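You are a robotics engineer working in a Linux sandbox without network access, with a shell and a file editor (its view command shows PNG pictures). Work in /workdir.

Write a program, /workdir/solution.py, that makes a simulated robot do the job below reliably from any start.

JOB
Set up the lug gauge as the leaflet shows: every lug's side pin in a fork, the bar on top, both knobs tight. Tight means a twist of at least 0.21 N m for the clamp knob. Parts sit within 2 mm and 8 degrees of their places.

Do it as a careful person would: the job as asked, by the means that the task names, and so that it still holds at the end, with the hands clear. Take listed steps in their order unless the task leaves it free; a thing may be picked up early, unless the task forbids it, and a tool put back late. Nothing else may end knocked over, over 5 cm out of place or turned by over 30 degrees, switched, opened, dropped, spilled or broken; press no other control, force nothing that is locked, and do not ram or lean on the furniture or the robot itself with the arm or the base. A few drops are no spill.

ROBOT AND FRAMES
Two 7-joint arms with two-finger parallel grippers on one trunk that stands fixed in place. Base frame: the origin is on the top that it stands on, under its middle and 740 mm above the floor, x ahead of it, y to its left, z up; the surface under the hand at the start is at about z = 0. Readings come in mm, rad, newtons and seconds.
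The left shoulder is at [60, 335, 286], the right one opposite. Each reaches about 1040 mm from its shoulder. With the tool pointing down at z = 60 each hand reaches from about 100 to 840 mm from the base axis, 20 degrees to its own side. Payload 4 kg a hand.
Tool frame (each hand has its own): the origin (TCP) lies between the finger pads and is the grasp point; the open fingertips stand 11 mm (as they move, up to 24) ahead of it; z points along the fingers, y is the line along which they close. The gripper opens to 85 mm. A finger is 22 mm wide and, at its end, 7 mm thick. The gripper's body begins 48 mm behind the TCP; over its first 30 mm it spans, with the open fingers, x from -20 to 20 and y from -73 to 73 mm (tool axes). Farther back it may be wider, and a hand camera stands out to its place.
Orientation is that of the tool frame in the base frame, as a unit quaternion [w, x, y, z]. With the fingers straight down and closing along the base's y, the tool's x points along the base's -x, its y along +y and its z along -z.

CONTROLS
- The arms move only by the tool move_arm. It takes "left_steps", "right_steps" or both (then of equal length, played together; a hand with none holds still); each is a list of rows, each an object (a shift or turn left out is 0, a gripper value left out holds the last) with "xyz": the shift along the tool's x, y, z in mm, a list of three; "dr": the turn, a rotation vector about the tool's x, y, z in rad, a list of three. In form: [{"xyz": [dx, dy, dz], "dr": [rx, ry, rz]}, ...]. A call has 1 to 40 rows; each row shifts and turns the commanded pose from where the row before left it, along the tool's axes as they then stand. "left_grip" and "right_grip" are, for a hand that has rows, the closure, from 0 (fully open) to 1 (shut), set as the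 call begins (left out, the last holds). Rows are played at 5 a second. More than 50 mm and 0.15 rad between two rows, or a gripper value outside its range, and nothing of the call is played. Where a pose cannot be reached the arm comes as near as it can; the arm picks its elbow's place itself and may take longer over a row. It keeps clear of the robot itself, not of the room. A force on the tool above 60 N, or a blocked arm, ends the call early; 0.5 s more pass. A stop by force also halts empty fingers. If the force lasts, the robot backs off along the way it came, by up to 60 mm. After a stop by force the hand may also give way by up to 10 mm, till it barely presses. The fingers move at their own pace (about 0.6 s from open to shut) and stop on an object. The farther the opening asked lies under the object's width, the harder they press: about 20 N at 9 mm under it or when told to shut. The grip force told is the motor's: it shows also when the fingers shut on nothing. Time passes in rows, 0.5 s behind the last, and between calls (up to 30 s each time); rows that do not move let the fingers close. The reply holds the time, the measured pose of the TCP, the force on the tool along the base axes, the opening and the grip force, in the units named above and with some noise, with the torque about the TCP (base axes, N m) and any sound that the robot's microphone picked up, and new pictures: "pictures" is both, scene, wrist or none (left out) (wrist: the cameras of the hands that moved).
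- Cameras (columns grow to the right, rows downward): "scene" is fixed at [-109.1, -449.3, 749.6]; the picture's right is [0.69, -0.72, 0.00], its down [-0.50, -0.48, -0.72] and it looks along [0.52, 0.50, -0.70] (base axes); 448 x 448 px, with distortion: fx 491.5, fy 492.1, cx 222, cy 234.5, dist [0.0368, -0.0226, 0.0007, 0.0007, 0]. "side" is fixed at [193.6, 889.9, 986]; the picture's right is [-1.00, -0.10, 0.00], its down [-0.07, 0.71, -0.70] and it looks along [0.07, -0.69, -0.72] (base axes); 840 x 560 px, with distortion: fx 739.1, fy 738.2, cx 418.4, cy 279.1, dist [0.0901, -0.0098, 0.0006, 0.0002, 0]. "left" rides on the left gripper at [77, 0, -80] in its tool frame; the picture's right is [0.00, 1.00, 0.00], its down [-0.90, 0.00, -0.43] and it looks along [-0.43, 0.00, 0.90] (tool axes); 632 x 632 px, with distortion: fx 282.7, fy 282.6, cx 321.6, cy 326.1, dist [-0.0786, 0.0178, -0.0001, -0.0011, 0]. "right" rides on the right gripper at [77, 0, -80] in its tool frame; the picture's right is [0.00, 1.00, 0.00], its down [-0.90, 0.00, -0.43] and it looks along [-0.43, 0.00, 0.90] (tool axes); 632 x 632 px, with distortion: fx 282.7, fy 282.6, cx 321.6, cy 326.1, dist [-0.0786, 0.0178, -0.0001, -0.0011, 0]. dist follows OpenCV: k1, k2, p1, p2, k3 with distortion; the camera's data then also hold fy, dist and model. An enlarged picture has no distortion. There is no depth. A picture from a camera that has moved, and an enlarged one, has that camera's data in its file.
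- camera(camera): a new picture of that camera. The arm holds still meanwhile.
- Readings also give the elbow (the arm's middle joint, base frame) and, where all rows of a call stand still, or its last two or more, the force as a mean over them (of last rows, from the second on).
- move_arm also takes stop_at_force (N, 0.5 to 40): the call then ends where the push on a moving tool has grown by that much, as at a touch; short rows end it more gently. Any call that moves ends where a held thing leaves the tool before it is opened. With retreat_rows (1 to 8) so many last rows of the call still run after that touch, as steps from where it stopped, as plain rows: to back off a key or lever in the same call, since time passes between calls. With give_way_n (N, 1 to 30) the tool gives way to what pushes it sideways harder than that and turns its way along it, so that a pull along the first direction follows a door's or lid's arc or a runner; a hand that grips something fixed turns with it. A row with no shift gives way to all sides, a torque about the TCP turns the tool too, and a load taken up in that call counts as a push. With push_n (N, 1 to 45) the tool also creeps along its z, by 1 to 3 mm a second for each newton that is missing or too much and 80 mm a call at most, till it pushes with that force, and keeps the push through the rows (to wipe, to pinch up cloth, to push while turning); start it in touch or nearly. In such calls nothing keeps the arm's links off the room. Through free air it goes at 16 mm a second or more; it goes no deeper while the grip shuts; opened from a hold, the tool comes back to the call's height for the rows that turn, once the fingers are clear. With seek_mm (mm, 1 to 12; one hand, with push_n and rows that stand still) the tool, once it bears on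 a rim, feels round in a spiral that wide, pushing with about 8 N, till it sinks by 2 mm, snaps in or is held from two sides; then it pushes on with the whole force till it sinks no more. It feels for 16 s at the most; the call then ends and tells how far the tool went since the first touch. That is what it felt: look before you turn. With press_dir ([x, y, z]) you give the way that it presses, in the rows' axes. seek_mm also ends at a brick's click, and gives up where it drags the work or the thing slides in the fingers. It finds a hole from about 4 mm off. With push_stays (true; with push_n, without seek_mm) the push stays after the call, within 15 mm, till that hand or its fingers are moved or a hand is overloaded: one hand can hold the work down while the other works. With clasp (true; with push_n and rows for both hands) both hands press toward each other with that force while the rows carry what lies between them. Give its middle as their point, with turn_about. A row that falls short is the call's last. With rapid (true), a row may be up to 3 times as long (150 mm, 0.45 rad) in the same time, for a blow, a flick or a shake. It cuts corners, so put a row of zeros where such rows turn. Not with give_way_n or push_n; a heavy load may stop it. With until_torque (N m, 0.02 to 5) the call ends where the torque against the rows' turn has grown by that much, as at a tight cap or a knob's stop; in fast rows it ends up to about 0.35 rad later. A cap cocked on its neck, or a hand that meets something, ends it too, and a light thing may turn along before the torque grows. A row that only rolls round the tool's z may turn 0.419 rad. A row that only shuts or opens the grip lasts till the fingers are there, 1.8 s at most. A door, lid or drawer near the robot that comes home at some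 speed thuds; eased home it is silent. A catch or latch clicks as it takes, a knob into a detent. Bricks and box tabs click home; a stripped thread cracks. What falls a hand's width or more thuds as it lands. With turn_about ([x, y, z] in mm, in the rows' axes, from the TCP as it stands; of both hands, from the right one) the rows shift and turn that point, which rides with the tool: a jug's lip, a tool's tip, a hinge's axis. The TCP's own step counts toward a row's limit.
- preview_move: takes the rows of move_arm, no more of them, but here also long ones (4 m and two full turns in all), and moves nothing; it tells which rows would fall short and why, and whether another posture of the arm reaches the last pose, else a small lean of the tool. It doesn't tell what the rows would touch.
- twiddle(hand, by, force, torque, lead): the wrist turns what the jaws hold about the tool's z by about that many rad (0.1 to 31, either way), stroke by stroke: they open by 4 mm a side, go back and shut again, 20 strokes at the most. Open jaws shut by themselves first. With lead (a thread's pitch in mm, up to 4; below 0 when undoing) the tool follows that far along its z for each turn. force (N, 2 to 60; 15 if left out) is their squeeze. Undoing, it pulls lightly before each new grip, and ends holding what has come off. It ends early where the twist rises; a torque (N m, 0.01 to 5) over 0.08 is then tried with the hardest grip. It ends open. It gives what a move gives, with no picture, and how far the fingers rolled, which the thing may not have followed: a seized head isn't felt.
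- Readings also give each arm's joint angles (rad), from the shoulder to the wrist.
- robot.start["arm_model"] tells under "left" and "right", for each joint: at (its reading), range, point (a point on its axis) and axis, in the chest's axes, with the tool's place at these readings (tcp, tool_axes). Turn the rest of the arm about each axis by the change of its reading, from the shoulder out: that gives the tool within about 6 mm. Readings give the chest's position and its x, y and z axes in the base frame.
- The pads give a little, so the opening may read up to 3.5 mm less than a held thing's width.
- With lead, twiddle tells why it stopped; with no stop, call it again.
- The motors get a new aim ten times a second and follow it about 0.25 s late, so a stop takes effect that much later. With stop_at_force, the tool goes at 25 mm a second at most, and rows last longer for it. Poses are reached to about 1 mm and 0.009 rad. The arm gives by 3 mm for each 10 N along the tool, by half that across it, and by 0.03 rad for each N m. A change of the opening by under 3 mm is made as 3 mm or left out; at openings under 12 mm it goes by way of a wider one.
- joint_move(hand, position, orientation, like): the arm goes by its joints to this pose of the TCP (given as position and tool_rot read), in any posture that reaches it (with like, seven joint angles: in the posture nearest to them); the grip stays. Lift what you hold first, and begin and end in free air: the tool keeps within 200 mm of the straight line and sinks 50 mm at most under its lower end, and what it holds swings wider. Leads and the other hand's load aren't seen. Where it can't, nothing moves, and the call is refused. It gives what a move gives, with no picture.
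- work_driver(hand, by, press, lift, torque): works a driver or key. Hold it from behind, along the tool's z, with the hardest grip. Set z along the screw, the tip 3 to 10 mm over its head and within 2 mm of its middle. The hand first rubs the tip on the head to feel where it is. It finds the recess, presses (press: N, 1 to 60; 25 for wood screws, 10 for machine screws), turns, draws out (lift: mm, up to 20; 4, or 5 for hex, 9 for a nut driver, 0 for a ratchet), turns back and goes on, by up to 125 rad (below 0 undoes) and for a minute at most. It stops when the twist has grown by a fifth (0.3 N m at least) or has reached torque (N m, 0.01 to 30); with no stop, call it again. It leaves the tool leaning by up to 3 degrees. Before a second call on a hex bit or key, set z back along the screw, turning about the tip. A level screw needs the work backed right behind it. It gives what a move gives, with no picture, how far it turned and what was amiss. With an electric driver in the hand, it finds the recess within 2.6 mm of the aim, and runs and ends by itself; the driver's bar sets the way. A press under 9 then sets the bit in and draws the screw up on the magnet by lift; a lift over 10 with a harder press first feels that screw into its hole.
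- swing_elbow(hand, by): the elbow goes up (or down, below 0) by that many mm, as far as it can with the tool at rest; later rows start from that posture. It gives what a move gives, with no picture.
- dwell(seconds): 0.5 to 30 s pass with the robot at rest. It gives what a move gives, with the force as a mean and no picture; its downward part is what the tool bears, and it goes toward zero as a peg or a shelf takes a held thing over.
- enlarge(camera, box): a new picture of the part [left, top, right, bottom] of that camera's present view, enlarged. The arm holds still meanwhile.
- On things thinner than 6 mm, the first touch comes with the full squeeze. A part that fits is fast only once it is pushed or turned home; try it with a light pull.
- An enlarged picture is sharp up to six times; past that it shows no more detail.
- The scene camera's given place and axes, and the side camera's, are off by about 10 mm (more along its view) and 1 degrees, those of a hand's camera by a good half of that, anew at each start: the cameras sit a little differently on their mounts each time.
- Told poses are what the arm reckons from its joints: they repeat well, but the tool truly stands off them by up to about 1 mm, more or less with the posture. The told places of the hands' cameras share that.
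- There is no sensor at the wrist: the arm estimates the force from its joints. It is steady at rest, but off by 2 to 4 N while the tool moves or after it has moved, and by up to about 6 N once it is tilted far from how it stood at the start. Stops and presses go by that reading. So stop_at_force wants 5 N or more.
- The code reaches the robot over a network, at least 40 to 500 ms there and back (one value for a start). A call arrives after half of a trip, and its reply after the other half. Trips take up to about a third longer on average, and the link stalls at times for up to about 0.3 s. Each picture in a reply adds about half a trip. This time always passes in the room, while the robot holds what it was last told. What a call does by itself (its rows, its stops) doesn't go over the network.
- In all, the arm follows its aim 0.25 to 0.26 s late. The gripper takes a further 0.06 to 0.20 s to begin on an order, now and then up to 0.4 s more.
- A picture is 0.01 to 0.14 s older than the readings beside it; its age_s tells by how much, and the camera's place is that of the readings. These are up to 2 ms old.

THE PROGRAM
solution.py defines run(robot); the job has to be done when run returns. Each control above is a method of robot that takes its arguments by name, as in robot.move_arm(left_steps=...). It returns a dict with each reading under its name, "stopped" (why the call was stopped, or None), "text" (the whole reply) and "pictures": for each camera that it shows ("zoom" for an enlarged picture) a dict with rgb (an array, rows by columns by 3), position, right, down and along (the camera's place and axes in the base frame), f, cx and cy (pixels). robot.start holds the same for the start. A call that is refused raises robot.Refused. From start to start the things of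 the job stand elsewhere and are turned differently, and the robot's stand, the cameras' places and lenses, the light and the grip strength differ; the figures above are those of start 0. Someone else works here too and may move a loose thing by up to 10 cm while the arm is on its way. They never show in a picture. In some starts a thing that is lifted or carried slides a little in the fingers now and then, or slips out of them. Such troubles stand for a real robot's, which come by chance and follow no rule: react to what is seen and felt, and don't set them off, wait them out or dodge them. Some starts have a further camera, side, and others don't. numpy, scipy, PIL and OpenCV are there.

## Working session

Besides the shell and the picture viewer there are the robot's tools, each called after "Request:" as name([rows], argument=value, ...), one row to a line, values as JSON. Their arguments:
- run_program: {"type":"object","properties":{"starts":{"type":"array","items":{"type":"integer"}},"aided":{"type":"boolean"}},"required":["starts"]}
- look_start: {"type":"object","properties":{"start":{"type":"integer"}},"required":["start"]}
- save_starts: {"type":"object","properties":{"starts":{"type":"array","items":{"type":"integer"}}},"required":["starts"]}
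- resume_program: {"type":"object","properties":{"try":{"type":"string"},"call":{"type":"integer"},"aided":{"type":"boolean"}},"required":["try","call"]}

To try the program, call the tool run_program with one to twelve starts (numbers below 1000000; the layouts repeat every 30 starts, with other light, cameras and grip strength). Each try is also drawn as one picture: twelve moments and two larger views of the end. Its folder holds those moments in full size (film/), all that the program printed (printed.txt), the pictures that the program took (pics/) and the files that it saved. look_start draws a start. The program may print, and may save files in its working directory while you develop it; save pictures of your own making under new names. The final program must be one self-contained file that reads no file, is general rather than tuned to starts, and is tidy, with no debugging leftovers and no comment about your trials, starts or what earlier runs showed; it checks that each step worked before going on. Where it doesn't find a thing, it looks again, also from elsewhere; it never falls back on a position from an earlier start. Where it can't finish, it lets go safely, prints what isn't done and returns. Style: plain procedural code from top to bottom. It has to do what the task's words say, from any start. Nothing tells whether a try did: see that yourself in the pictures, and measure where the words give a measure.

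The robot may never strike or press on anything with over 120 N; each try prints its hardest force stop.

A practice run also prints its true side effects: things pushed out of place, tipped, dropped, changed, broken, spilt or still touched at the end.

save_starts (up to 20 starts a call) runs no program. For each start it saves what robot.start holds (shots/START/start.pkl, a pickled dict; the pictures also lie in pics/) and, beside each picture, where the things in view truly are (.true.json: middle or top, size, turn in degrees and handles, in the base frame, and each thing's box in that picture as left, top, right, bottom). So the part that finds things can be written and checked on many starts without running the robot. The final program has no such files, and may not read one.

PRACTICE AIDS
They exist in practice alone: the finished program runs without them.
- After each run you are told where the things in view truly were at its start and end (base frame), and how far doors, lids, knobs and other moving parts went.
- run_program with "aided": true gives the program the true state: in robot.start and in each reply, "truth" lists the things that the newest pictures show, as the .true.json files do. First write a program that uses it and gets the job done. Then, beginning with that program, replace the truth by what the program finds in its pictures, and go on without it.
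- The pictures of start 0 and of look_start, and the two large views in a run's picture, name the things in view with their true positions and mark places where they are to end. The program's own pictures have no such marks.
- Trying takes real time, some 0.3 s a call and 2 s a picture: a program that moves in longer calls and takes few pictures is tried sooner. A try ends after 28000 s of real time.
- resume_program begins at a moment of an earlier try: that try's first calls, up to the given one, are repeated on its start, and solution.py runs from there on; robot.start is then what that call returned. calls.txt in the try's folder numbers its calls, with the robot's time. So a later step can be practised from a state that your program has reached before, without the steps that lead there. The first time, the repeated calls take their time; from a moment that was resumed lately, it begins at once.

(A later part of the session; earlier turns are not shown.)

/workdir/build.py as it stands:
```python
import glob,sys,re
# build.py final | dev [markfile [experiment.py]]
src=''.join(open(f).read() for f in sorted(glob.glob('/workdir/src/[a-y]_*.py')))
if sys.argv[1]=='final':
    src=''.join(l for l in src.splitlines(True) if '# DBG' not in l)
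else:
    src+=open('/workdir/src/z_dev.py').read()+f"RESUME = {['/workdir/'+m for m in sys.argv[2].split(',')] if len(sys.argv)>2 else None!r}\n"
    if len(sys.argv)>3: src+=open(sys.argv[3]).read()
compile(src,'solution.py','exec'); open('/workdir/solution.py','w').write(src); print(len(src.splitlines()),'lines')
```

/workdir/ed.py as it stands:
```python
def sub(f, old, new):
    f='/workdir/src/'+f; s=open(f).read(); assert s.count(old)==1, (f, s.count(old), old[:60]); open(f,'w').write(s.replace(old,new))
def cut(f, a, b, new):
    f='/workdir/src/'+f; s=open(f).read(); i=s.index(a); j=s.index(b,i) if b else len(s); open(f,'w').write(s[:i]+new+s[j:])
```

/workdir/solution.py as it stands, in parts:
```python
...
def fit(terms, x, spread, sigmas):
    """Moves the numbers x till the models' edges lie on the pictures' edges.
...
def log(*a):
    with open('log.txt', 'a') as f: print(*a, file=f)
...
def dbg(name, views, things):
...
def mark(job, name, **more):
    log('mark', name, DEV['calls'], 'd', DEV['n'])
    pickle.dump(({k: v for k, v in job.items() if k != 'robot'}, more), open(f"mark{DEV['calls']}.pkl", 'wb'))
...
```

```bash
cd /workdir && cat src/a_geo.py src/b_models.py src/f_survey.py
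```

```text
from contextlib import suppress
from functools import lru_cache

import cv2
import numpy as np
from scipy.spatial import ConvexHull
from scipy.spatial.transform import Rotation

inv, norm = np.linalg.inv, np.linalg.norm


# ---------------------------------------------------------------- frames

def frame(R=np.eye(3), p=(0, 0, 0)):
    T = np.eye(4)
    T[:3, :3], T[:3, 3] = R, p
    return T


def turn(v):
    return Rotation.from_rotvec(v).as_matrix()


def rotvec(R):
    return Rotation.from_matrix(R[:3, :3]).as_rotvec()


def at(x=0.0, y=0.0, z=0.0, yaw=0.0):
    return frame(turn([0, 0, yaw]), (x, y, z))


def step_of(v):
    return frame(turn(v[3:6]), v[:3])


def put(T, P):
    return np.asarray(P, float) @ T[:3, :3].T + T[:3, 3]


def bearing(v):
    return np.arctan2(v[1], v[0])


def wrap(a):
    return (a + np.pi) % (2 * np.pi) - np.pi


def tilt_of(T):
    return np.arccos(np.clip(T[2, 2], -1, 1))


def is_near(A, B, shift, angle):
    return norm(A[:3, 3] - B[:3, 3]) < shift and norm(rotvec(inv(A) @ B)) < angle


def grid(*axes):
    return np.stack(np.meshgrid(*axes, indexing='ij'), -1).reshape(-1, len(axes)).astype(float)


# ---------------------------------------------------------------- shapes

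def box(x0, x1, y0, y1, z0, z1):
    return grid((x0, x1), (y0, y1), (z0, z1))


def lathe(x, y, profile, sides=16):
    a = np.arange(sides) * 2 * np.pi / sides
    return np.vstack([np.c_[x + r * np.cos(a), y + r * np.sin(a), np.full(sides, z)] for r, z in profile])


def make_body(solids):
    """A union of convex solids, each given by its corners."""
    planes = [np.unique(ConvexHull(s).equations.round(5), axis=0) for s in solids]
    corners = np.vstack(solids)
    mid = (corners.min(0) + corners.max(0)) / 2
    return {'solids': solids, 'planes': np.vstack(planes), 'first': np.cumsum([0] + [len(p) for p in planes[:-1]]),
            'corners': corners, 'mid': mid, 'radius': norm(corners - mid, axis=1).max()}


def gap_to(body, P):
    """About how far each point lies outside the body."""
    d = P @ body['planes'][:, :3].T + body['planes'][:, 3]
    return np.maximum.reduceat(d, body['first'], axis=1).min(axis=1)


def hidden(body, P, eye, margin=-0.08):
    """Which of the points the body hides from the eye (all in the body's frame)."""
    s = P @ body['planes'][:, :3].T + body['planes'][:, 3] - margin
    d = (eye - P) @ body['planes'][:, :3].T + 1e-9
    enter = np.maximum.reduceat(np.where(d < 0, -s / d, 0), body['first'], axis=1)
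    leave = np.minimum.reduceat(np.where(d > 0, -s / d, 1), body['first'], axis=1)
    return (np.maximum(enter, 0) < leave).any(axis=1)


def make_model(solids, holes=(), spacing=1.0):
    """A body with points along its edges; holes are rims (x, y, z, radius, 1 on top or -1 below)."""
    model, rows = make_body(solids), []
    for corners in solids:
        hull = ConvexHull(corners)
        for i, near in enumerate(hull.neighbors):
            for c, j in enumerate(near):
                n1, n2 = hull.equations[i, :3], hull.equations[j, :3]
                if j > i and n1 @ n2 < 0.9999:
                    a, b = corners[np.delete(hull.simplices[i], c)]
                    n = max(1, round(norm(b - a) / spacing))
                    rows += [np.r_[a + (b - a) * (m + 0.5) / n, (b - a) / norm(b - a), n1, n2] for m in range(n)]
    for x, y, z, r, side in holes:
        for a in np.linspace(0, 2 * np.pi, max(16, round(9 * r / spacing)), endpoint=False):
            rows.append([x + r * np.cos(a), y + r * np.sin(a), z, -np.sin(a), np.cos(a), 0, 0, 0, side, 0, 0, side])
    P, T, N1, N2 = np.split(np.array(rows), 4, axis=1)
    free = (gap_to(model, P + 0.15 * N1 - 0.05 * N2) > 0) & (gap_to(model, P + 0.15 * N2 - 0.05 * N1) > 0)
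    bend = (N1 * N2).sum(1)
    model.update(P=P[free], T=T[free], N1=N1[free], N2=N2[free], sharp=((bend < 0.75) | (bend > 0.9999))[free])
    return model


# ---------------------------------------------------------------- the kit's parts and the gripper (mm)

STUD_X, STUD_Y, STUD_TOP = 128.0, 9.0, 48.0
NESTS = np.array([-38.0, -5.0, 28.0])
BLOCK_SIDE = {'red': -1, 'white': 1}
LUG_SIDE = {'gold': -1, 'black': 1}


def board_model():
    """Origin in the middle of the top; y points away from the label."""
    pads = [box(x - 24, x + 24, y - 24, y + 24, 0, 4) for x in (-200, 200) for y in (-49.2, 12.8, 74.8)]
    rests = [box(x - 3, x + 3, 97, 127, 0, 8) for x in (-75, 75)]
    return make_model([box(-329.3, 329.3, -139.3, 139.3, -10, 0)] + pads + rests, spacing=5)


def base_model():
    """Origin in the middle of the top; the dowels stand toward -y."""
    dowels = [lathe(x, -20, [(3, 0), (3, 5.2), (1.6, 8.9)], 12) for x in (-81, -29, 21, 89)]
    studs = [lathe(x, STUD_Y, [(4, 0), (4, STUD_TOP - 2), (3.1, STUD_TOP)]) for x in (-STUD_X, STUD_X)]
    return make_model([box(-144.4, 144.4, -35.5, 35.5, -16, 0)] + dowels + studs, spacing=2)


def block_model(side):
    """Origin in the middle of the bottom; three nests, each with a peg, two rails and a fork."""
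    solids = [box(-52, 52, -24.5, 24.5, 0, 12)]
    rail = ((5.8, 12), (8.65, 12), (5.8, 13.75), (6.87, 15.13), (8.65, 15.13))
    prong = grid((2.72, 5.08), (12, 19.5))
    for x in side * NESTS:
        solids.append(lathe(x, -6, [(2, 12), (2, 15.7), (1, 17.57)], 12))
        for k in (-1, 1):
            solids.append(np.array([[x + k * a, y, z] for y in (0.5, 16.55) for a, z in rail]))
            solids.append(np.array([[x + side * a, 11.5 + k * y, z] for a in (11.1, 14.9) for y, z in prong]))
    return make_model(solids, [(k * (30 + 4 * side), -17.5, 12, 3.32, 1) for k in (-1, 1)], 1.5)


def lug_model(side):
    """Origin under the middle of the cube; the tongue points along x, the side pin along side * y."""
    def side_pin(profile):
        return lathe(0, 6.63, profile, 12)[:, [0, 2, 1]] * [1, side, 1]
    tongue = np.vstack([box(0, 1, -5.5, 5.5, 0, 2.4), lathe(17.55, 0, [(5.5, 0), (5.5, 2.4)])])
    solids = [box(-5, 5, -5.5, 5.5, 0, 11.2), tongue, lathe(0, 0, [(1.8, 11), (1.8, 15.4), (1.3, 15.9)], 12),
              side_pin([(1.95, 4), (1.95, 14.7), (1.45, 15.2)]), side_pin([(2.6, 4), (2.6, 8)])]
    return make_model(solids, [(17.55, 0, 2.4, 2.32, 1), (17.55, 0, 0, 2.32, -1)], 0.7)


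def bar_model():
    """Origin in the middle of the bottom."""
    holes = [(k * STUD_X, 0, 10, 4.16, 1) for k in (-1, 1)]
    holes += [(k * (55 + x), 0, 10, 2.5, 1) for k in (-1, 1) for x in NESTS]
    return make_model([box(-140, 140, -9, 9, 0, 10)], holes, 2)


def knob_model():
    """Origin under the hub; twelve flats."""
    solids = [lathe(0, 0, [(14.9, 5), (14.9, 15)], 12), lathe(0, 0, [(8, 0), (8, 5)], 12)]
    return make_model(solids, [(0, 0, 15, 4.36, 1), (0, 0, 0, 4.36, -1)], 0.8)


def tip_z(width):
    """How far the fingertips stand ahead of the TCP at this opening."""
    return np.sqrt(57.15 ** 2 - (width / 2 - 5.5) ** 2) - 32.85


def pad_corners(side):
    """A finger's pad, with the origin at the tip of its inner face."""
    rim = [(6.1 + 4.9 * np.cos(a), 4.9 * np.sin(a) - 4.9) for a in np.linspace(0, np.pi / 2, 5)] + [(11, -37.5)]
    return np.array([[k * x, side * y, z] for x, z in rim for k in (-1, 1) for y in (0, 6.6)])


def finger_solids(width):
    """Both fingers in the tool frame: pads, the ribs behind them and the links above."""
    pad = box(-11, 11, 0, 6.6, -37.5, 0)
    rib = np.vstack([box(-8, 8, 6, y, -38, z) for y, z in ((7, -4.5), (11.5, -7), (14, -12))])
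    link = np.vstack([box(-14, 14, -1, 20, -50, -36), box(-19, 19, -1, 32, -72, -55)])
    return [(s + [0, width / 2, tip_z(width)]) * [1, side, 1] for side in (-1, 1) for s in (pad, rib, link)]


MODELS = {'board': board_model(), 'base': base_model(), 'bar': bar_model(), 'knob': knob_model(),
          **{kind: block_model(side) for kind, side in BLOCK_SIDE.items()},
          **{kind: lug_model(side) for kind, side in LUG_SIDE.items()}}
PADS = {side: make_model([pad_corners(side)], spacing=0.5) for side in (-1, 1)}
KNOB_HOLE = make_body([lathe(0, 0, [(4.1, -0.1), (4.1, 0.1)])])
BOARD_SLAB, BOARD_PADS = make_body(MODELS['board']['solids'][:1]), make_body(MODELS['board']['solids'][1:])


def middle(kind, T):
    return put(T, MODELS[kind]['mid'])


def leaflet():
    """The leaflet's steps in order: each part's kind and its seat in the base's frame."""
    blocks = {kind: at(55 * side, -2.5, 0) for kind, side in BLOCK_SIDE.items()}
    steps = list(blocks.items())
    for block, lug in (('red', 'gold'), ('white', 'black')):
        steps += [(lug, blocks[block] @ at(LUG_SIDE[lug] * x, 11.53, 12, -np.pi / 2)) for x in NESTS]
    return steps + [('bar', at(0, STUD_Y, 23.2))] + [('knob', at(x, STUD_Y, 33.2)) for x in (-STUD_X, STUD_X)]


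STEPS = leaflet()
BAR_SEAT = dict(STEPS)['bar']


def steps_left(job):
    return [step for step in STEPS if not any(step[0] == kind and np.allclose(step[1], seat) for kind, seat in job['placed'])]


def missing(job, kind):
    return sum(k == kind for k, _ in steps_left(job))


# ---------------------------------------------------------------- calibration and survey

def straighten(pic):
    """The picture without lens distortion."""
    def matrix(fy):
        return np.array([[pic['f'], 0, pic['cx']], [0, fy, pic['cy']], [0, 0, 1]])
    rgb = cv2.undistort(pic['rgb'], matrix(pic.get('fy', pic['f'])), np.array(pic['dist']), None, matrix(pic['f']))
    return dict(pic, rgb=rgb)


def pad_terms(views, first):
    """Terms that lay the finger pads on the views; x[first:first + 6] moves the camera on its mount."""
    return [(PADS[side], v, lambda x, T=inv(v['cam']) @ v['tool'] @ at(0, side * v['width'] / 2, tip_z(v['width'])):
             inv(step_of(x[first:first + 6])) @ T, ()) for v in views for side in PADS]


def skew_camera(job, hand, x, views):
    job['skew'][hand] = job['skew'][hand] @ step_of(x)
    for view in views:
        view['cam'] = view['cam'] @ step_of(x)


def calibrate_on_fingers(job):
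    """Finds how each hand's camera truly sits, from its own fingers open and nearly shut."""
    views = {hand: [view_of(job, hand, straighten(job['lens'][hand]))] for hand in HANDS}
    play(job, {hand: [job['aim'][hand]] * 4 for hand in HANDS}, 21)
    shifts = grid(np.arange(-18, 19), np.arange(-18, 19), np.arange(-32, 33, 2))
    spread = [8, 8, 12, 0.012, 0.012, 0.012]
    for hand in HANDS:
        views[hand].append(picture(job, hand, put(tool_of(job, hand), [0, 0, 5]), 32))
        terms = pad_terms(views[hand], 0)
        scores = sum(shift_scores(pad, view, pose(np.zeros(6)), -shifts) for pad, view, pose, _ in terms)
        fits = []
        for _ in range(6):
            best = shifts[scores.argmax()]
            scores[norm(shifts - best, axis=1) < 2.5] = -1
            fits.append(fit(terms, np.r_[best, 0, 0, 0], spread, [0.7, 0.4, 0.25]))
        x, share = fit(terms, max(fits, key=lambda f: f[1])[0], spread, [0.2, 0.12, 0.12])
        log('fingers', hand, x[:3], np.degrees(x[3:]), share)  # DBG
        skew_camera(job, hand, x, views[hand])
    return views


def calibrate_on_board(job, finger_views, views):
    """Refines the cameras' places together with the board and the base, which lie level."""
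    terms = []
    for k, hand in enumerate(HANDS):
        terms += pad_terms(finger_views[hand], 6 * k)
        for view in views[hand]:
            for j, kind in ((12, 'board'), (15, 'base')):
                def pose(x, k=k, j=j, cam=view['cam'], T=job[kind]):
                    return inv(cam @ step_of(x[6 * k:6 * k + 6])) @ T @ at(x[j], x[j + 1], x[18], x[j + 2])
                covers = [(MODELS['base'], job['base'], 0.0)] if kind == 'board' else []
                terms.append((MODELS[kind], view, pose, view['covers'] + covers))
    spread = 2 * [3, 3, 3, 0.02, 0.02, 0.02] + 2 * [5, 5, 0.05] + [3]
    x, share = fit(terms, np.zeros(19), spread, [1.5, 1, 0.6, 0.4, 0.25, 0.15, 0.15])
    log('board cal', x, share)  # DBG
    for k, hand in enumerate(HANDS):
        skew_camera(job, hand, x[6 * k:6 * k + 6], views[hand])
    for j, kind in ((12, 'board'), (15, 'base')):
        job[kind] = job[kind] @ at(x[j], x[j + 1], x[18], x[j + 2])


def overview(job, round_):
    """Views of the whole table from both hands; each round looks from other places."""
    x, y = [(310, 0), (270, 50), (370, -50), (230, -30)][round_ % 4]
    views = {hand: [] for hand in HANDS}
    for hand in HANDS:
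        if tool_of(job, hand)[2, 3] < 250:
            play(job, {hand: route(job, hand, [at(z=200 - tool_of(job, hand)[2, 3]) @ tool_of(job, hand)])})
        raise_elbow(job, hand)
    for station in (500, 290, 80):
        goals = {'left': upright(x, y + station, 320), 'right': upright(x, y + station - 420, 320)}
        play(job, {hand: route(job, hand, [goals[hand]]) for hand in HANDS}, FULL_WIDTH)
        for hand in HANDS:
            size = job['lens'][hand]['rgb'].shape[0]
            views[hand].append(enlarged(job, hand, [size / 6, 0, size * 5 / 6, size * 2 / 3]))
    return views


def level_guesses(kind, views, centre, z):
    """Rough places for the board or the base, lying level with its origin at the height z."""
    found = search(kind, views, centre, 330, 4, orientations(3, 180), [0], 2, (20, np.pi))
    return [at(*T[:2, 3], z, bearing(T[:, 0]) + flip) for flip in (0, np.pi) for _, T in found]


def fit_level(kind, views, guesses, sigmas, parts=()):
    """The best level place for the board or the base; parts on it are fitted along."""
    fits = []
    for T in guesses:
        shift, share = fit_group([(kind, T)] + [(k, T @ seat) for k, seat in parts], views, T,
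                                 [5, 5, 1.5, 1e-4, 1e-4, 0.1], sigmas)
        fits.append((shift @ T, share))
    T, share = max(fits, key=lambda f: f[1])
    log(kind, ypr(T), [round(f[1], 2) for f in fits])  # DBG
    if share < 0.26:
        raise Trouble(f'the {kind} was not found')
    return T


def study_base(job):
    """Fixes the base's place by a close look, and also the way it faces as long as it is bare."""
    views = look_twice(job, job['base'][:3, 3], 165)
    guesses = [job['base'] @ at(x, y) for x, y in grid((-2.5, 2.5), (-3, 0, 3))]
    T = fit_level('base', views, guesses, [2, 1.3, 0.8, 0.5], job['placed'])
    job['base'] = fit_level('base', views, [T] if job['placed'] else [T, T @ at(yaw=np.pi)], [0.5, 0.3, 0.2], job['placed'])
    dbg('base', views, [('base', job['base'])])  # DBG


def on_base(job):
    """The base and the parts that have been set, as (kind, place)."""
    return [('base', job['base'])] + [(kind, job['base'] @ seat) for kind, seat in job['placed']]


def over_base(job, kind, T):
    return gap_to(MODELS['base'], put(inv(job['base']) @ T, MODELS[kind]['P']) * [1, 1, 0]).min() <= 0


def clashes(job, kind, T):
    """Whether a part at T would overlap one of its kind that has been set."""
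    model = MODELS[kind]
    P = put(T, np.vstack([model['P'], model['solids'][0].mean(0)]))
    return any(gap_to(model, put(inv(U), P)).min() < -2.5 for k, U in on_base(job) if k == kind)


def in_seats(job, kind, P):
    """Which of the points lie where a part of this kind has been set."""
    return np.any([norm((P - middle(k, T))[:, :2], axis=1) < 9 * (k == kind) for k, T in on_base(job)], axis=0)


def doubt(job, kind, P):
    """What speaks against a loose part at each point: far off the board, on the leaflet, in the robot or the base."""
    Q = put(inv(job['board']), P) * [1, 1, 0]
    barred = (norm(P[:, :2], axis=1) < 100) | ((np.abs(Q[:, 0]) < 300) & (Q[:, 1] > 165)) | in_seats(job, kind, P)
    barred |= (np.abs(put(inv(job['base']), P) - [0, 0, -16]) < [144, 35, 16]).all(1)
    return barred + 0.002 * np.maximum(0, gap_to(BOARD_SLAB, Q) - 60)


def survey(job):
    """Looks over the table for the board, the base and the parts that are still to be set."""
    by_hand = overview(job, job['surveys'])
    job['surveys'] += 1
    views, coarse = by_hand['left'] + by_hand['right'], [3, 2, 1.2, 0.7]
    if job['finger_views']:
        job['board'] = fit_level('board', views, level_guesses('board', views, (320, 50, 10 + MODELS['board']['mid'][2]), 10), coarse)
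    x, y, level = job['board'][:3, 3]
    guesses = level_guesses('base', views, (x, y, level + 32), level + 16)
    if job['placed']:
        guesses = [T for T in [job['base']] + guesses if T[:, 0] @ job['base'][:, 0] > 0]
    job['base'] = fit_level('base', views, guesses, coarse, job['placed'])
    if job['finger_views']:
        calibrate_on_board(job, job['finger_views'], by_hand)
        job['finger_views'] = None
    study_base(job)
    for kind in dict(steps_left(job)):
        count, z = {'red': (2, 8), 'white': (4, 8), 'bar': (3, 14)}.get(kind, (14, 7))
        covers = [(BOARD_PADS, job['board'], 0.0), (MODELS['base'], job['base'], 0.0)] if kind == 'white' else []
        areas = [((x, y, level + z), 520, count, covers)]
        if job['surveys'] > 1:
            areas.append((put(job['base'], [0, 0, 14]), 165, count // 2, ()))
        job['loose'][kind] = sight(kind, views, areas, lambda P: doubt(job, kind, P))
        log('survey', kind, [middle(kind, T).round().astype(int).tolist() for T in job['loose'][kind][:5]])  # DBG
```

```bash
cd /workdir && cat src/c_vis.py src/d_find.py src/z_dev.py; cat x4.py x7.py
```

```text
# ---------------------------------------------------------------- laying models on pictures

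def tone_of(kind, img):
    """A grey picture in which this kind of thing is brighter than what it lies on."""
    red, green, blue = np.moveaxis(2 * np.log(img), 2, 0)
    if kind == 'board':
        return blue - red
    if kind in ('base', 'bar'):
        return red - blue
    if kind == 'red':
        return np.maximum(red - green, 0.45)
    if kind == 'gold':
        return np.maximum(green - blue, 0.35)
    if kind == 'white':
        return red
    return -np.maximum(np.maximum(red, green), blue + 0.5 * (blue - red))


def make_view(pic, cam, tool, width):
    """A picture without distortion, with the places of its camera and of the fingers in it."""
    img = cv2.GaussianBlur(np.sqrt(pic['rgb'].astype(np.float32) + 4) * 16, (0, 0), 0.8)
    noise = np.median(norm(img[:, 2:] - img[:, :-2], axis=2))
    return {'img': img, 'f': pic['f'], 'c': np.array([pic['cx'], pic['cy']]), 'size': np.array(img.shape[1::-1]),
            'grain': max(3.0, 2.5 * noise), 'cam': cam, 'tool': tool, 'width': width,
            'rgb': pic['rgb'],  # DBG
            'covers': [(make_body(finger_solids(width)), tool, 0.7)]}


def pixels(view, C):
    """Picture places of points given in the camera's frame."""
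    return C[:, :2] / np.maximum(C[:, 2:], 1.0) * view['f'] + view['c']


def seen_edges(model, view, T, covers):
    """Indices of the edge points that show with the model at T in the camera's frame."""
    eye = inv(T)[:3, 3]
    ray = eye - model['P']
    ray /= norm(ray, axis=1)[:, None]
    f1, f2 = (ray * model['N1']).sum(1), (ray * model['N2']).sum(1)
    u = pixels(view, put(T, model['P']))
    ok = (f1 * f2 < 0) | (model['sharp'] & (f1 > 0) & (f2 > 0))
    ok &= (np.abs((ray * model['T']).sum(1)) < 0.95) & (u > 4).all(1) & (u < view['size'] - 5).all(1)
    i = np.flatnonzero(ok)
    i = i[~hidden(model, model['P'][i], eye)]
    for body, place, margin in covers:
        back = inv(place) @ view['cam']
        i = i[~hidden(body, put(back @ T, model['P'][i]), back[:3, 3], margin)]
    return i


def edge_profiles(model, view, T, i, reach):
    """Where and how strong the picture's edges are across each edge point, within reach (mm) either way."""
    C = put(T, model['P'][i])
    u = pixels(view, C)
    t = pixels(view, put(T, model['P'][i] + 0.1 * model['T'][i])) - u
    t /= norm(t, axis=1)[:, None]
    n = np.c_[-t[:, 1], t[:, 0]]
    scale = view['f'] / C[:, 2]
    half = int(np.clip(reach * scale.max() + 3, 5, 70))
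    s = np.arange(-half, half + 1, dtype=float)
    line = 0
    for along in (-2, 0, 2):
        q = (u[:, None] + along * t[:, None] + s[None, :, None] * n[:, None]).astype(np.float32)
        line = line + cv2.remap(view['img'], q[..., 0], q[..., 1], cv2.INTER_LINEAR, borderMode=cv2.BORDER_REPLICATE)
    g = norm(line[:, 2:] - line[:, :-2], axis=2) / 3
    left, mid, right = g[:, :-2], g[:, 1:-1], g[:, 2:]
    peak = (mid > left) & (mid >= right)
    place = s[2:-2] + np.where(peak, 0.5 * (left - right) / np.minimum(left - 2 * mid + right, -1e-6), 0)
    strength = np.where(peak, mid ** 2 / (mid ** 2 + view['grain'] ** 2) * (0.6 + 0.4 * mid / (mid + 25)), 0)
    return {'P': model['P'][i], 'u': u, 'n': n, 'scale': scale, 'place': place / scale[:, None], 'strength': strength}


def fit(terms, x, spread, sigmas):
    """Moves the numbers x till the models' edges lie on the pictures' edges.

    A term is (model, view, pose, covers), where pose(x) is the model's place in the camera's frame.
    Each number is held near zero with its spread; the sigmas (mm) are the stages from coarse to fine.
    Returns x and the share of the edges that were found.
    """
    x, hold = np.array(x, float), 1 / np.array(spread, float) ** 2
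    nudge = np.minimum(np.array(spread) * 1e-2, 1e-3)
    found = [np.zeros(1)]
    for sigma in sigmas:
        sets = []
        for model, view, pose, covers in terms:
            T = pose(x)
            i = seen_edges(model, view, T, covers)
            if len(i) > 8:
                prof = edge_profiles(model, view, T, i, 3 * sigma + 0.5)
                moved = [pixels(view, put(pose(x + e), prof['P'])) - prof['u'] for e in np.diag(nudge)]
                sets.append((prof, (np.array(moved) * prof['n']).sum(2).T / nudge / prof['scale'][:, None]))
        if not sets:
            return x, 0.0
        x0 = x.copy()
        for _ in range(5):
            H, g, found = np.diag(hold), -hold * x, []
            for prof, J in sets:
                blur = np.maximum(sigma, 0.7 / prof['scale'])
                off = prof['place'] - (J @ (x - x0))[:, None]
                w = prof['strength'] * np.exp(-0.5 * (off / blur[:, None]) ** 2)
                weight = 1 / (8 * blur ** 2 * (w.sum(1) + 0.25))
                H = H + J.T @ ((weight * w.sum(1))[:, None] * J)
                g = g + J.T @ (weight * (w * off).sum(1))
                found.append(w.max(1))
            x = x + 1.3 * np.linalg.solve(H, g)
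    return x, float(np.concatenate(found).mean())


def fit_group(things, views, pivot, spread, sigmas, covers=(), guess=np.zeros(6)):
    """The rigid shift (base frame) that lays things (kind, T) on the views, and the share of their edges found.

    The spread and the first guess are along and about the pivot's axes.
    """
    back, terms = inv(pivot), []
    for view in views:
        for kind, T in things:
            others = [(MODELS[k], place, 0.0) for k, place in things if place is not T]
            terms.append((MODELS[kind], view, lambda x, A=inv(view['cam']) @ pivot, B=back @ T: A @ step_of(x) @ B,
                          view['covers'] + list(covers) + others))
    x, share = fit(terms, guess, spread, sigmas)
    return pivot @ step_of(x) @ back, share


def fit_pose(kind, views, T, spread, sigmas, covers=()):
    """One thing's refined place; the spread is along and about the base frame's axes."""
    shift, share = fit_group([(kind, T)], views, at(*middle(kind, T)), spread, sigmas, covers)
    return shift @ T, share


def shadow(body, T, eye, centre, half, res):
    """The body's outline as the eye sees it on the level plane through centre, filled; res mm a pixel."""
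    mask = np.zeros((2 * half + 1,) * 2, np.uint8)
    P = put(T, body['corners']) - eye
    flat = eye[:2] + P[:, :2] * (centre[2] - eye[2]) / np.minimum(P[:, 2:], -1)
    u = (((flat - centre[:2]) / res + half) * 8).astype(np.int32)
    for corners in np.split(u, np.cumsum([len(s) for s in body['solids']])[:-1]):
        cv2.fillConvexPoly(mask, cv2.convexHull(corners), 1, shift=3)
    return mask.astype(np.float32)


def flux_map(view, kind, centre, half, res, covers):
    """A level map whose sum over a shape tells how much of its rim has the kind's tone on the inside."""
    a = np.arange(-half, half + 1) * res
    u = pixels(view, put(inv(view['cam']), centre + grid(a, a, [0])[:, [1, 0, 2]]))
    seen = ((u > 2) & (u < view['size'] - 3)).all(1).reshape(len(a), -1).astype(np.float32)
    for body, place, _ in view['covers'] + list(covers):
        seen *= 1 - cv2.dilate(shadow(body, place, view['cam'][:3, 3], centre, half, res), np.ones((5, 5)))
    tone = cv2.GaussianBlur(tone_of(kind, view['img']), (0, 0), 0.4 * res * view['f'] / norm(view['cam'][:3, 3] - centre))
    u = u.reshape(len(a), -1, 2).astype(np.float32)
    tone = cv2.remap(tone, u, None, cv2.INTER_LINEAR, borderMode=cv2.BORDER_REPLICATE)
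    gy, gx = np.gradient(cv2.GaussianBlur(tone, (0, 0), 1.2))
    gain = seen / (cv2.dilate(np.hypot(gx, gy), np.ones((5, 5))) + 0.06)
    return -np.gradient(gx * gain, axis=1) - np.gradient(gy * gain, axis=0), seen


def search(kind, views, centre, reach, res, turns, rises, count, apart, covers=(), doubt=None):
    """The best places (score, T) for the model's outline with its middle within reach (mm) of centre."""
    model = MODELS[kind]
    centre, n, m = np.array(centre, float), int(reach / res), int(1.25 * model['radius'] / res) + 2
    total = np.zeros((len(rises), len(turns), 2 * n + 1, 2 * n + 1), np.float32)
    shown = np.zeros_like(total)
    for view in views:
        eye = view['cam'][:3, 3]
        slides = np.round(np.outer(rises, centre[:2] - eye[:2]) / (eye[2] - centre[2]) / res).astype(int)
        spare = np.abs(slides).max()
        flux, seen = flux_map(view, kind, centre, n + m + spare, res, covers)
        if not seen.any():
            continue
        if reach > 80:
            eye = centre + [0, 0, eye[2] - centre[2]]
        for k, R in enumerate(turns):
            T = frame(R, centre - R @ model['mid'])
            mask = shadow(model, T, eye, centre, m, res)
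            if kind == 'knob':
                mask += 2 * shadow(KNOB_HOLE, T @ at(z=15 * (R[:, 2] @ (eye - centre) > 0)), eye, centre, m, res)
            rim = np.hypot(*np.gradient(mask))
            rim_sum = rim.sum()
            score = cv2.matchTemplate(flux, mask / rim_sum, cv2.TM_CCORR)
            share = np.ones_like(score) if seen.all() else cv2.matchTemplate(seen, rim / rim_sum, cv2.TM_CCORR)
            for j, (dx, dy) in enumerate(slides + spare):
                total[j, k] += score[dy:dy + 2 * n + 1, dx:dx + 2 * n + 1]
                shown[j, k] += share[dy:dy + 2 * n + 1, dx:dx + 2 * n + 1]
    total /= np.maximum(shown, 1.0) + 0.15
    best, rise, found = total.max(0), total.argmax(0), []
    a = np.arange(-n, n + 1) * res
    if doubt:
        best -= doubt(centre + grid(a, a, [0])[:, [1, 0, 2]]).reshape(len(a), -1)
    for _ in range(count):
        k, row, col = np.unravel_index(best.argmax(), best.shape)
        middle = centre + [a[col], a[row], rises[rise[k, row, col]]]
        found.append((float(best[k, row, col]), frame(turns[k], middle - turns[k] @ model['mid'])))
        alike = np.einsum('kij,ij->k', turns, turns[k]) >= 1 + 2 * np.cos(apart[1]) - 1e-6
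        best[alike] = np.where(np.hypot(a - a[col], a[:, None] - a[row]) < apart[0], -9, best[alike])
    return found


def edge_maps(view, spread):
    """For six directions, how near (within spread pixels) each pixel lies to an edge that way."""
    gx, gy = np.gradient(view['img'], axis=(1, 0))
    maps = []
    for a in np.arange(6) * np.pi / 6:
        across = norm(gx * np.cos(a) + gy * np.sin(a), axis=2)
        along = norm(gy * np.cos(a) - gx * np.sin(a), axis=2)
        g = np.maximum(across - along, 0).astype(np.float32) ** 2
        g = cv2.dilate(g / (g + view['grain'] ** 2), np.ones((int(spread) | 1,) * 2))
        maps.append(cv2.GaussianBlur(g, (0, 0), spread / 2))
    return np.pad(np.array(maps)[:, 1:-1, 1:-1], ((0, 0), (1, 1), (1, 1)))


def shift_scores(model, view, T, shifts):
    """How well the model's edges meet the picture's, for each of the shifts in the camera's frame."""
    i = seen_edges(model, view, T, ())
    if not len(i):
        return np.zeros(len(shifts))
    i = i[np.linspace(0, len(i) - 1, 60).astype(int)]
    C = put(T, model['P'][i])
    t = pixels(view, put(T, model['P'][i] + 0.1 * model['T'][i])) - pixels(view, C)
    way = np.round(np.arctan2(t[:, 0], -t[:, 1]) * 6 / np.pi).astype(int) % 6
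    u = pixels(view, (C[None] + shifts[:, None]).reshape(-1, 3)).round().astype(int)
    u = np.clip(u, 0, view['size'] - 1).reshape(len(shifts), -1, 2)
    if 'edges' not in view:
        view['edges'] = edge_maps(view, 0.012 * view['f'])
    return view['edges'][way, u[..., 1], u[..., 0]].mean(1)


def orientations(yaw_step, yaw_span=360, tilts=(0,), tilt_step=20):
    """Rotations that cover these yaws and tilts (degrees)."""
    out = []
    for tilt in np.radians(tilts):
        ways = max(1, round(360 * np.sin(tilt) / tilt_step))
        for way in np.arange(ways) * 2 * np.pi / ways:
            lean = turn([tilt * np.cos(way), tilt * np.sin(way), 0])
            out += [lean @ turn([0, 0, yaw]) for yaw in np.radians(np.arange(0, yaw_span, yaw_step))]
    return np.array(out)


# ---------------------------------------------------------------- finding things

def shows(view, point):
    u = pixels(view, put(inv(view['cam']), [point]))[0]
    return (u > 0).all() and (u < view['size']).all()


@lru_cache
def rests(kind):
    """The rotations in which a part can lie on a level surface, the upright one first."""
    model = MODELS[kind]
    cells = grid(*np.linspace(model['corners'].min(0), model['corners'].max(0), 24).T)
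    centre, hull, downs = cells[gap_to(model, cells) < 0.01].mean(0), ConvexHull(model['corners']), [np.array([0, 0, -1])]
    for corners, plane in zip(hull.simplices, hull.equations):
        weights = np.linalg.lstsq((model['corners'][corners] - centre).T, plane[:3], rcond=None)[0]
        if weights.min() > -1e-3 and max(np.dot(downs, plane[:3])) < 0.95:
            downs.append(plane[:3])
    return [Rotation.align_vectors([[0, 0, -1]], [down])[0].as_matrix() for down in downs]


def best_fit(kind, views, guesses, sigmas, finest=0.15, covers=()):
    """The guess that fits the views best, refined, and the share of its edges found."""
    spread = [3, 3, 3, 0.3, 0.3, 0.3]
    T, _ = max((fit_pose(kind, views, T, spread, sigmas, covers) for T in guesses), key=lambda f: f[1])
    if kind == 'bar':
        # Its outline says little about where it lies lengthwise, and its holes repeat.
        T, _ = max((fit_pose(kind, views, T @ at(x), spread, [1.2, 0.6], covers) for x in range(-72, 73, 4)), key=lambda f: f[1])
    # A knob turned over shows the same edges, and its hub besides.
    twins = [T, T @ frame(turn([np.pi, 0, 0]), (0, 0, 20))] if kind == 'knob' else [T]
    fits = [fit_pose(kind, views, U, spread, [max(finest, s) for s in (0.4, 0.25, 0.15)], covers) for U in twins]
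    return max(fits, key=lambda f: f[1] - 0.035 * f[0][2, 2])


def locate(kind, views, centre, reach=12, tilts=(0,), finest=0.15, covers=()):
    """The place of a thing whose middle is near centre, and the share of its edges that show there."""
    model = MODELS[kind]
    small = model['radius'] < 30
    res = 1.0 if small else 2.0
    if kind == 'knob':
        turns = orientations(15, 30, tilts, 12)
    elif small:
        turns = orientations(15, 360, tilts, 18)
    else:
        turns = orientations(5 if kind in BLOCK_SIDE else 2, 180, tilts, 10)
    guesses = [T for _, T in search(kind, views, centre, reach, res, turns, np.arange(-12, 13, 2 * res),
                                    1 + 2 * len(tilts), (3 * res, 0.3 if small else 0.1))]
    if kind in ('red', 'white', 'base'):
        guesses += [T @ at(yaw=np.pi) for T in guesses]
    return best_fit(kind, views, guesses, [res, 0.6 * res, max(finest, 0.4)], finest, covers)


def locate_tumbled(kind, views, centre, barred):
    """Like locate, but by inner edges too, for a part that may have fallen on its side or onto other things."""
    model, guesses = MODELS[kind], []
    shifts = grid(np.arange(-15, 16, 1.5), np.arange(-15, 16, 1.5), np.arange(-10, 11, 2.5))
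    if kind == 'bar':
        lies, yaws, shifts = [turn([0, pitch, 0]) for pitch in np.linspace(-0.2, 0.2, 11)], orientations(2, 180), 1.6 * shifts
    elif kind in BLOCK_SIDE:
        lies, yaws = orientations(360, 360, (0, 10, 20, 30), 10), orientations(6)
    else:
        lies, yaws = rests(kind), orientations(12)
    free = ~barred(centre + shifts)
    for lie in lies:
        for R in yaws @ lie:
            T = frame(R, centre - R @ model['mid'])
            scores = free * sum(shift_scores(model, v, inv(v['cam']) @ T, shifts @ v['cam'][:3, :3]) for v in views)
            guesses.append((scores.max(), at(*shifts[scores.argmax()]) @ T))
    guesses.sort(key=lambda g: -g[0])
    T, _ = best_fit(kind, views, [T for _, T in guesses[:25]], [1.2, 0.8, 0.6, 0.4])
    pivot, nudges = at(*middle(kind, T)), np.diag([2.5] * 3 + [3 / model['radius']] * 3)
    return best_fit(kind, views, [T] + [pivot @ step_of(v) @ inv(pivot) @ T for v in (*nudges, *-nudges)], [0.8, 0.6, 0.4])


def lug_colour(views, T):
    """Whether the lug at T is gold or black; their shapes differ only in the side pin's side."""
    P, tones = put(T, np.vstack([grid((-3, 0, 3), (-3, 0, 3), (3, 8)), grid((7, 10, 13), (-3, 0, 3), [1.2])])), []
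    for view in views:
        col, row = np.clip(pixels(view, put(inv(view['cam']), P)), 0, view['size'] - 1).astype(int).T
        tones += list(tone_of('gold', view['img'])[row, col])
    return 'gold' if np.median(tones) > 0.55 else 'black'


def sight(kind, views, areas, doubt):
    """Likely places of a kind of thing, best first; an area is (centre, reach, how many to try, what covers it)."""
    model, found = MODELS[kind], []
    small = model['radius'] < 30
    turns = orientations(360 if kind == 'knob' else 30) if small else orientations(10 if kind in BLOCK_SIDE else 2, 180)
    for centre, reach, count, covers in areas:
        for score, T in search(kind, views, centre, reach, 2 if small else 3, turns, [0], count,
                               (min(0.8 * model['radius'], 25), np.pi), covers, doubt):
            seeing = [v for v in views if shows(v, middle(kind, T))]
            if score > 0.12 and seeing:
                T, share = locate(kind, seeing, middle(kind, T), 8, (0, 15) if kind in BLOCK_SIDE else (0,), 0.5)
                found.append((T, share - doubt(middle(kind, T)[None])[0]))
    found.sort(key=lambda f: -f[1])
    log('  shares', kind, [round(f[1], 2) for f in found[:6]])  # DBG
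    places = [T for T, merit in found if merit > 0]
    return [T for k, T in enumerate(places) if all(norm(middle(kind, T) - middle(kind, U)) > 18 for U in places[:k])]


import pickle, time, traceback
cv2.setNumThreads(1)
np.set_printoptions(precision=2, suppress=True, linewidth=200)
DEV = {'calls': 0, 'n': 0, 'ims': []}
def log(*a):
    with open('log.txt', 'a') as f: print(*a, file=f)
def ypr(T): return np.r_[T[:3, 3], np.degrees(bearing(T[:, 0])), np.degrees(tilt_of(T))].round(1)
def dbg(name, views, things):
    for v in views:
        im = v['rgb'][..., ::-1].copy()
        for kind, T in things:
            T = inv(v['cam']) @ T; m = MODELS[kind]; i = seen_edges(m, v, T, v['covers'])
            for u in pixels(v, put(T, m['P'][i])): cv2.circle(im, tuple((u * 16).round().astype(int)), 12, (0, 255, 0), -1, cv2.LINE_AA, 4)
        DEV['n'] += 1
        cv2.imwrite(f"d{DEV['n']:03d}_{name}_{things[0][0]}.jpg", im)
        pickle.dump({'png': cv2.imencode('.png', v['rgb'])[1], 'f': v['f'], 'cx': v['c'][0], 'cy': v['c'][1], 'cam': v['cam'], 'tool': v['tool'], 'width': v['width'], 'things': things},
                    open(f"d{DEV['n']:03d}_{name}_{things[0][0]}.pkl", 'wb'))
def mark(job, name, **more):
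    log('mark', name, DEV['calls'], 'd', DEV['n'])
    pickle.dump(({k: v for k, v in job.items() if k != 'robot'}, more), open(f"mark{DEV['calls']}.pkl", 'wb'))
class Counting:
    def __init__(self, robot): self._r = robot
    def __getattr__(self, k):
        a = getattr(self._r, k)
        if k in ('start', 'Refused'): return a
        def call(**kw):
            DEV['calls'] += 1
            return a(**kw)
        return call
def resume_persist(job):
    real = take_stock
    def once(job): globals()['take_stock'] = real
    globals()['take_stock'] = once
    persist(job)
_run = run
def run(robot):
    t = time.time()
    try:
        if RESUME:
            name = min(RESUME, key=lambda m: abs(pickle.load(open(m, 'rb'))[0]['now']['time_s'] - robot.start['time_s'])); log(name, robot.start['time_s'])
            job, more = pickle.load(open(name, 'rb')); job['robot'] = Counting(robot); DEV['calls'] = int(name.split('mark')[-1][:-4])
            (globals().get('experiment') or resume_persist)(job, **more)
        else:
            _run(Counting(robot))
    except SystemExit:
        pass
    except Exception:
        log(traceback.format_exc()); print(traceback.format_exc()[-300:])
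    log('END', DEV['calls'], 'calls', round(time.time() - t), 's real', round(time.process_time()), 's cpu')

# practice only: lets parts fall on the way, to exercise the recovery
_place = place
DROPS = {'seen': set()}
def place(job, hand, seat):
    if 'rng' not in DROPS:
        DROPS['rng'] = np.random.default_rng(int(abs(job['base'][0, 3] * 1e6)) % 100000)
        r = DROPS['rng']; DROPS['at'] = {int(r.choice([0, 1, 8])), *map(int, r.choice(range(2, 8), 2, replace=False)), int(r.choice([9, 10]))}
    n, r = len(job['placed']), DROPS['rng']
    if n in DROPS['at'] and n not in DROPS['seen']:
        DROPS['seen'].add(n)
        goal = at(z=30) @ job['base'] @ seat @ inv(job['held']['T'])
        poses = route(job, hand, overhead(job['aim'][hand], goal))
        k = int(r.integers(2, len(poses) - 1))
        play(job, {hand: poses[:k + 1]})
        log('DROP', job['held']['kind'], ypr(inv(job['base']) @ poses[k] @ job['held']['T']))
        play(job, {hand: poses[k:k + 2] + [poses[k + 1]] * 3}, job['held']['way']['open'])
        fingers(job, hand, 0)
        raise Trouble('test drop ' + job['held']['kind'])
    _place(job, hand, seat)

def experiment(job):
    T = find_part(job, 'bar')
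    for force in (5, 12):
        hand = job['hand']
        top = put(T, [0, 0, 10])
        goal = upright(*top[:2], top[2] + tip_z(0), bearing(job['base'][:, 1]))
        travel(job, hand, at(z=10) @ goal, 0)
        press_on(job, hand, at(z=-4) @ goal, 6)
        a = job['aim'][hand]
        play(job, {hand: [at(x) @ a for x in np.arange(0, 9, 1.0)]}, push_n=force)
        log(job['now']['text'])
        play(job, {hand: route(job, hand, [at(z=30) @ job['aim'][hand]])})
        T = close_look(job, 'bar', middle('bar', T))
```

```bash
cd /workdir && cat > unused.py <<'EOF'
import ast,collections
src=open('/workdir/solution.py').read(); t=ast.parse(src)
loads=collections.Counter(n.id for n in ast.walk(t) if isinstance(n,ast.Name) and isinstance(n.ctx,ast.Load))
for n in t.body:
    if isinstance(n,(ast.FunctionDef,ast.ClassDef)) and not loads[n.name]: print('unused def',n.name)
    if isinstance(n,ast.Assign):
        for x in ast.walk(n):
            if isinstance(x,ast.Name) and isinstance(x.ctx,ast.Store) and not loads[x.id]: print('unused name',x.id)
    if isinstance(n,ast.FunctionDef):
        l={x.id for x in ast.walk(n) if isinstance(x,ast.Name) and isinstance(x.ctx,ast.Load)}
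        for x in ast.walk(n):
            if isinstance(x,ast.Name) and isinstance(x.ctx,ast.Store) and x.id not in l and x.id!='_': print(n.name,'unused local',x.id)
            if isinstance(x,ast.arg) and x.arg not in l: print(n.name,'unused arg',x.arg)
for w in ('log(','dbg(','mark(','open(','ypr'):
    for i,l in enumerate(src.splitlines()):
        if w in l: print(w,i+1,l.strip()[:100])
print(max(map(len,src.splitlines())))
EOF
python - <<'EOF'
p='/workdir/src/a_geo.py'; s=open(p).read()
if not s.startswith('"""'):
    s='''"""Sets up the lug gauge: the two blocks, six lugs, the bar and both knobs, in the leaflet's order.

Parts are found by laying their edge models on the hand cameras' pictures. Each is lined up over its seat by sight,
pressed home by feel and looked at again. After a mishap the table is surveyed anew and the work goes on from there.
"""
'''+s
    open(p,'w').write(s)
EOF
python build.py final && python unused.py
```

```text
1549 lines
calibrate_on_fingers unused local share
calibrate_on_board unused local share
unused def run
log( 236 red, green, blue = np.moveaxis(2 * np.log(img), 2, 0)
134
```

```bash
cd /workdir && python - <<'EOF'
from ed import *
sub('f_survey.py',"""        x, share = fit(terms, max(fits, key=lambda f: f[1])[0], spread, [0.2, 0.12, 0.12])
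        log('fingers', hand, x[:3], np.degrees(x[3:]), share)  # DBG""","""        x, _ = fit(terms, max(fits, key=lambda f: f[1])[0], spread, [0.2, 0.12, 0.12])
        log('fingers', hand, x[:3], np.degrees(x[3:]), _)  # DBG""")
sub('f_survey.py',"""    x, share = fit(terms, np.zeros(19), spread, [1.5, 1, 0.6, 0.4, 0.25, 0.15, 0.15])
    log('board cal', x, share)  # DBG""","""    x, _ = fit(terms, np.zeros(19), spread, [1.5, 1, 0.6, 0.4, 0.25, 0.15, 0.15])
    log('board cal', x, _)  # DBG""")
EOF
python build.py final && python unused.py && cp solution.py final_v1.py
```

```text
1549 lines
unused def run
log( 236 red, green, blue = np.moveaxis(2 * np.log(img), 2, 0)
134
```

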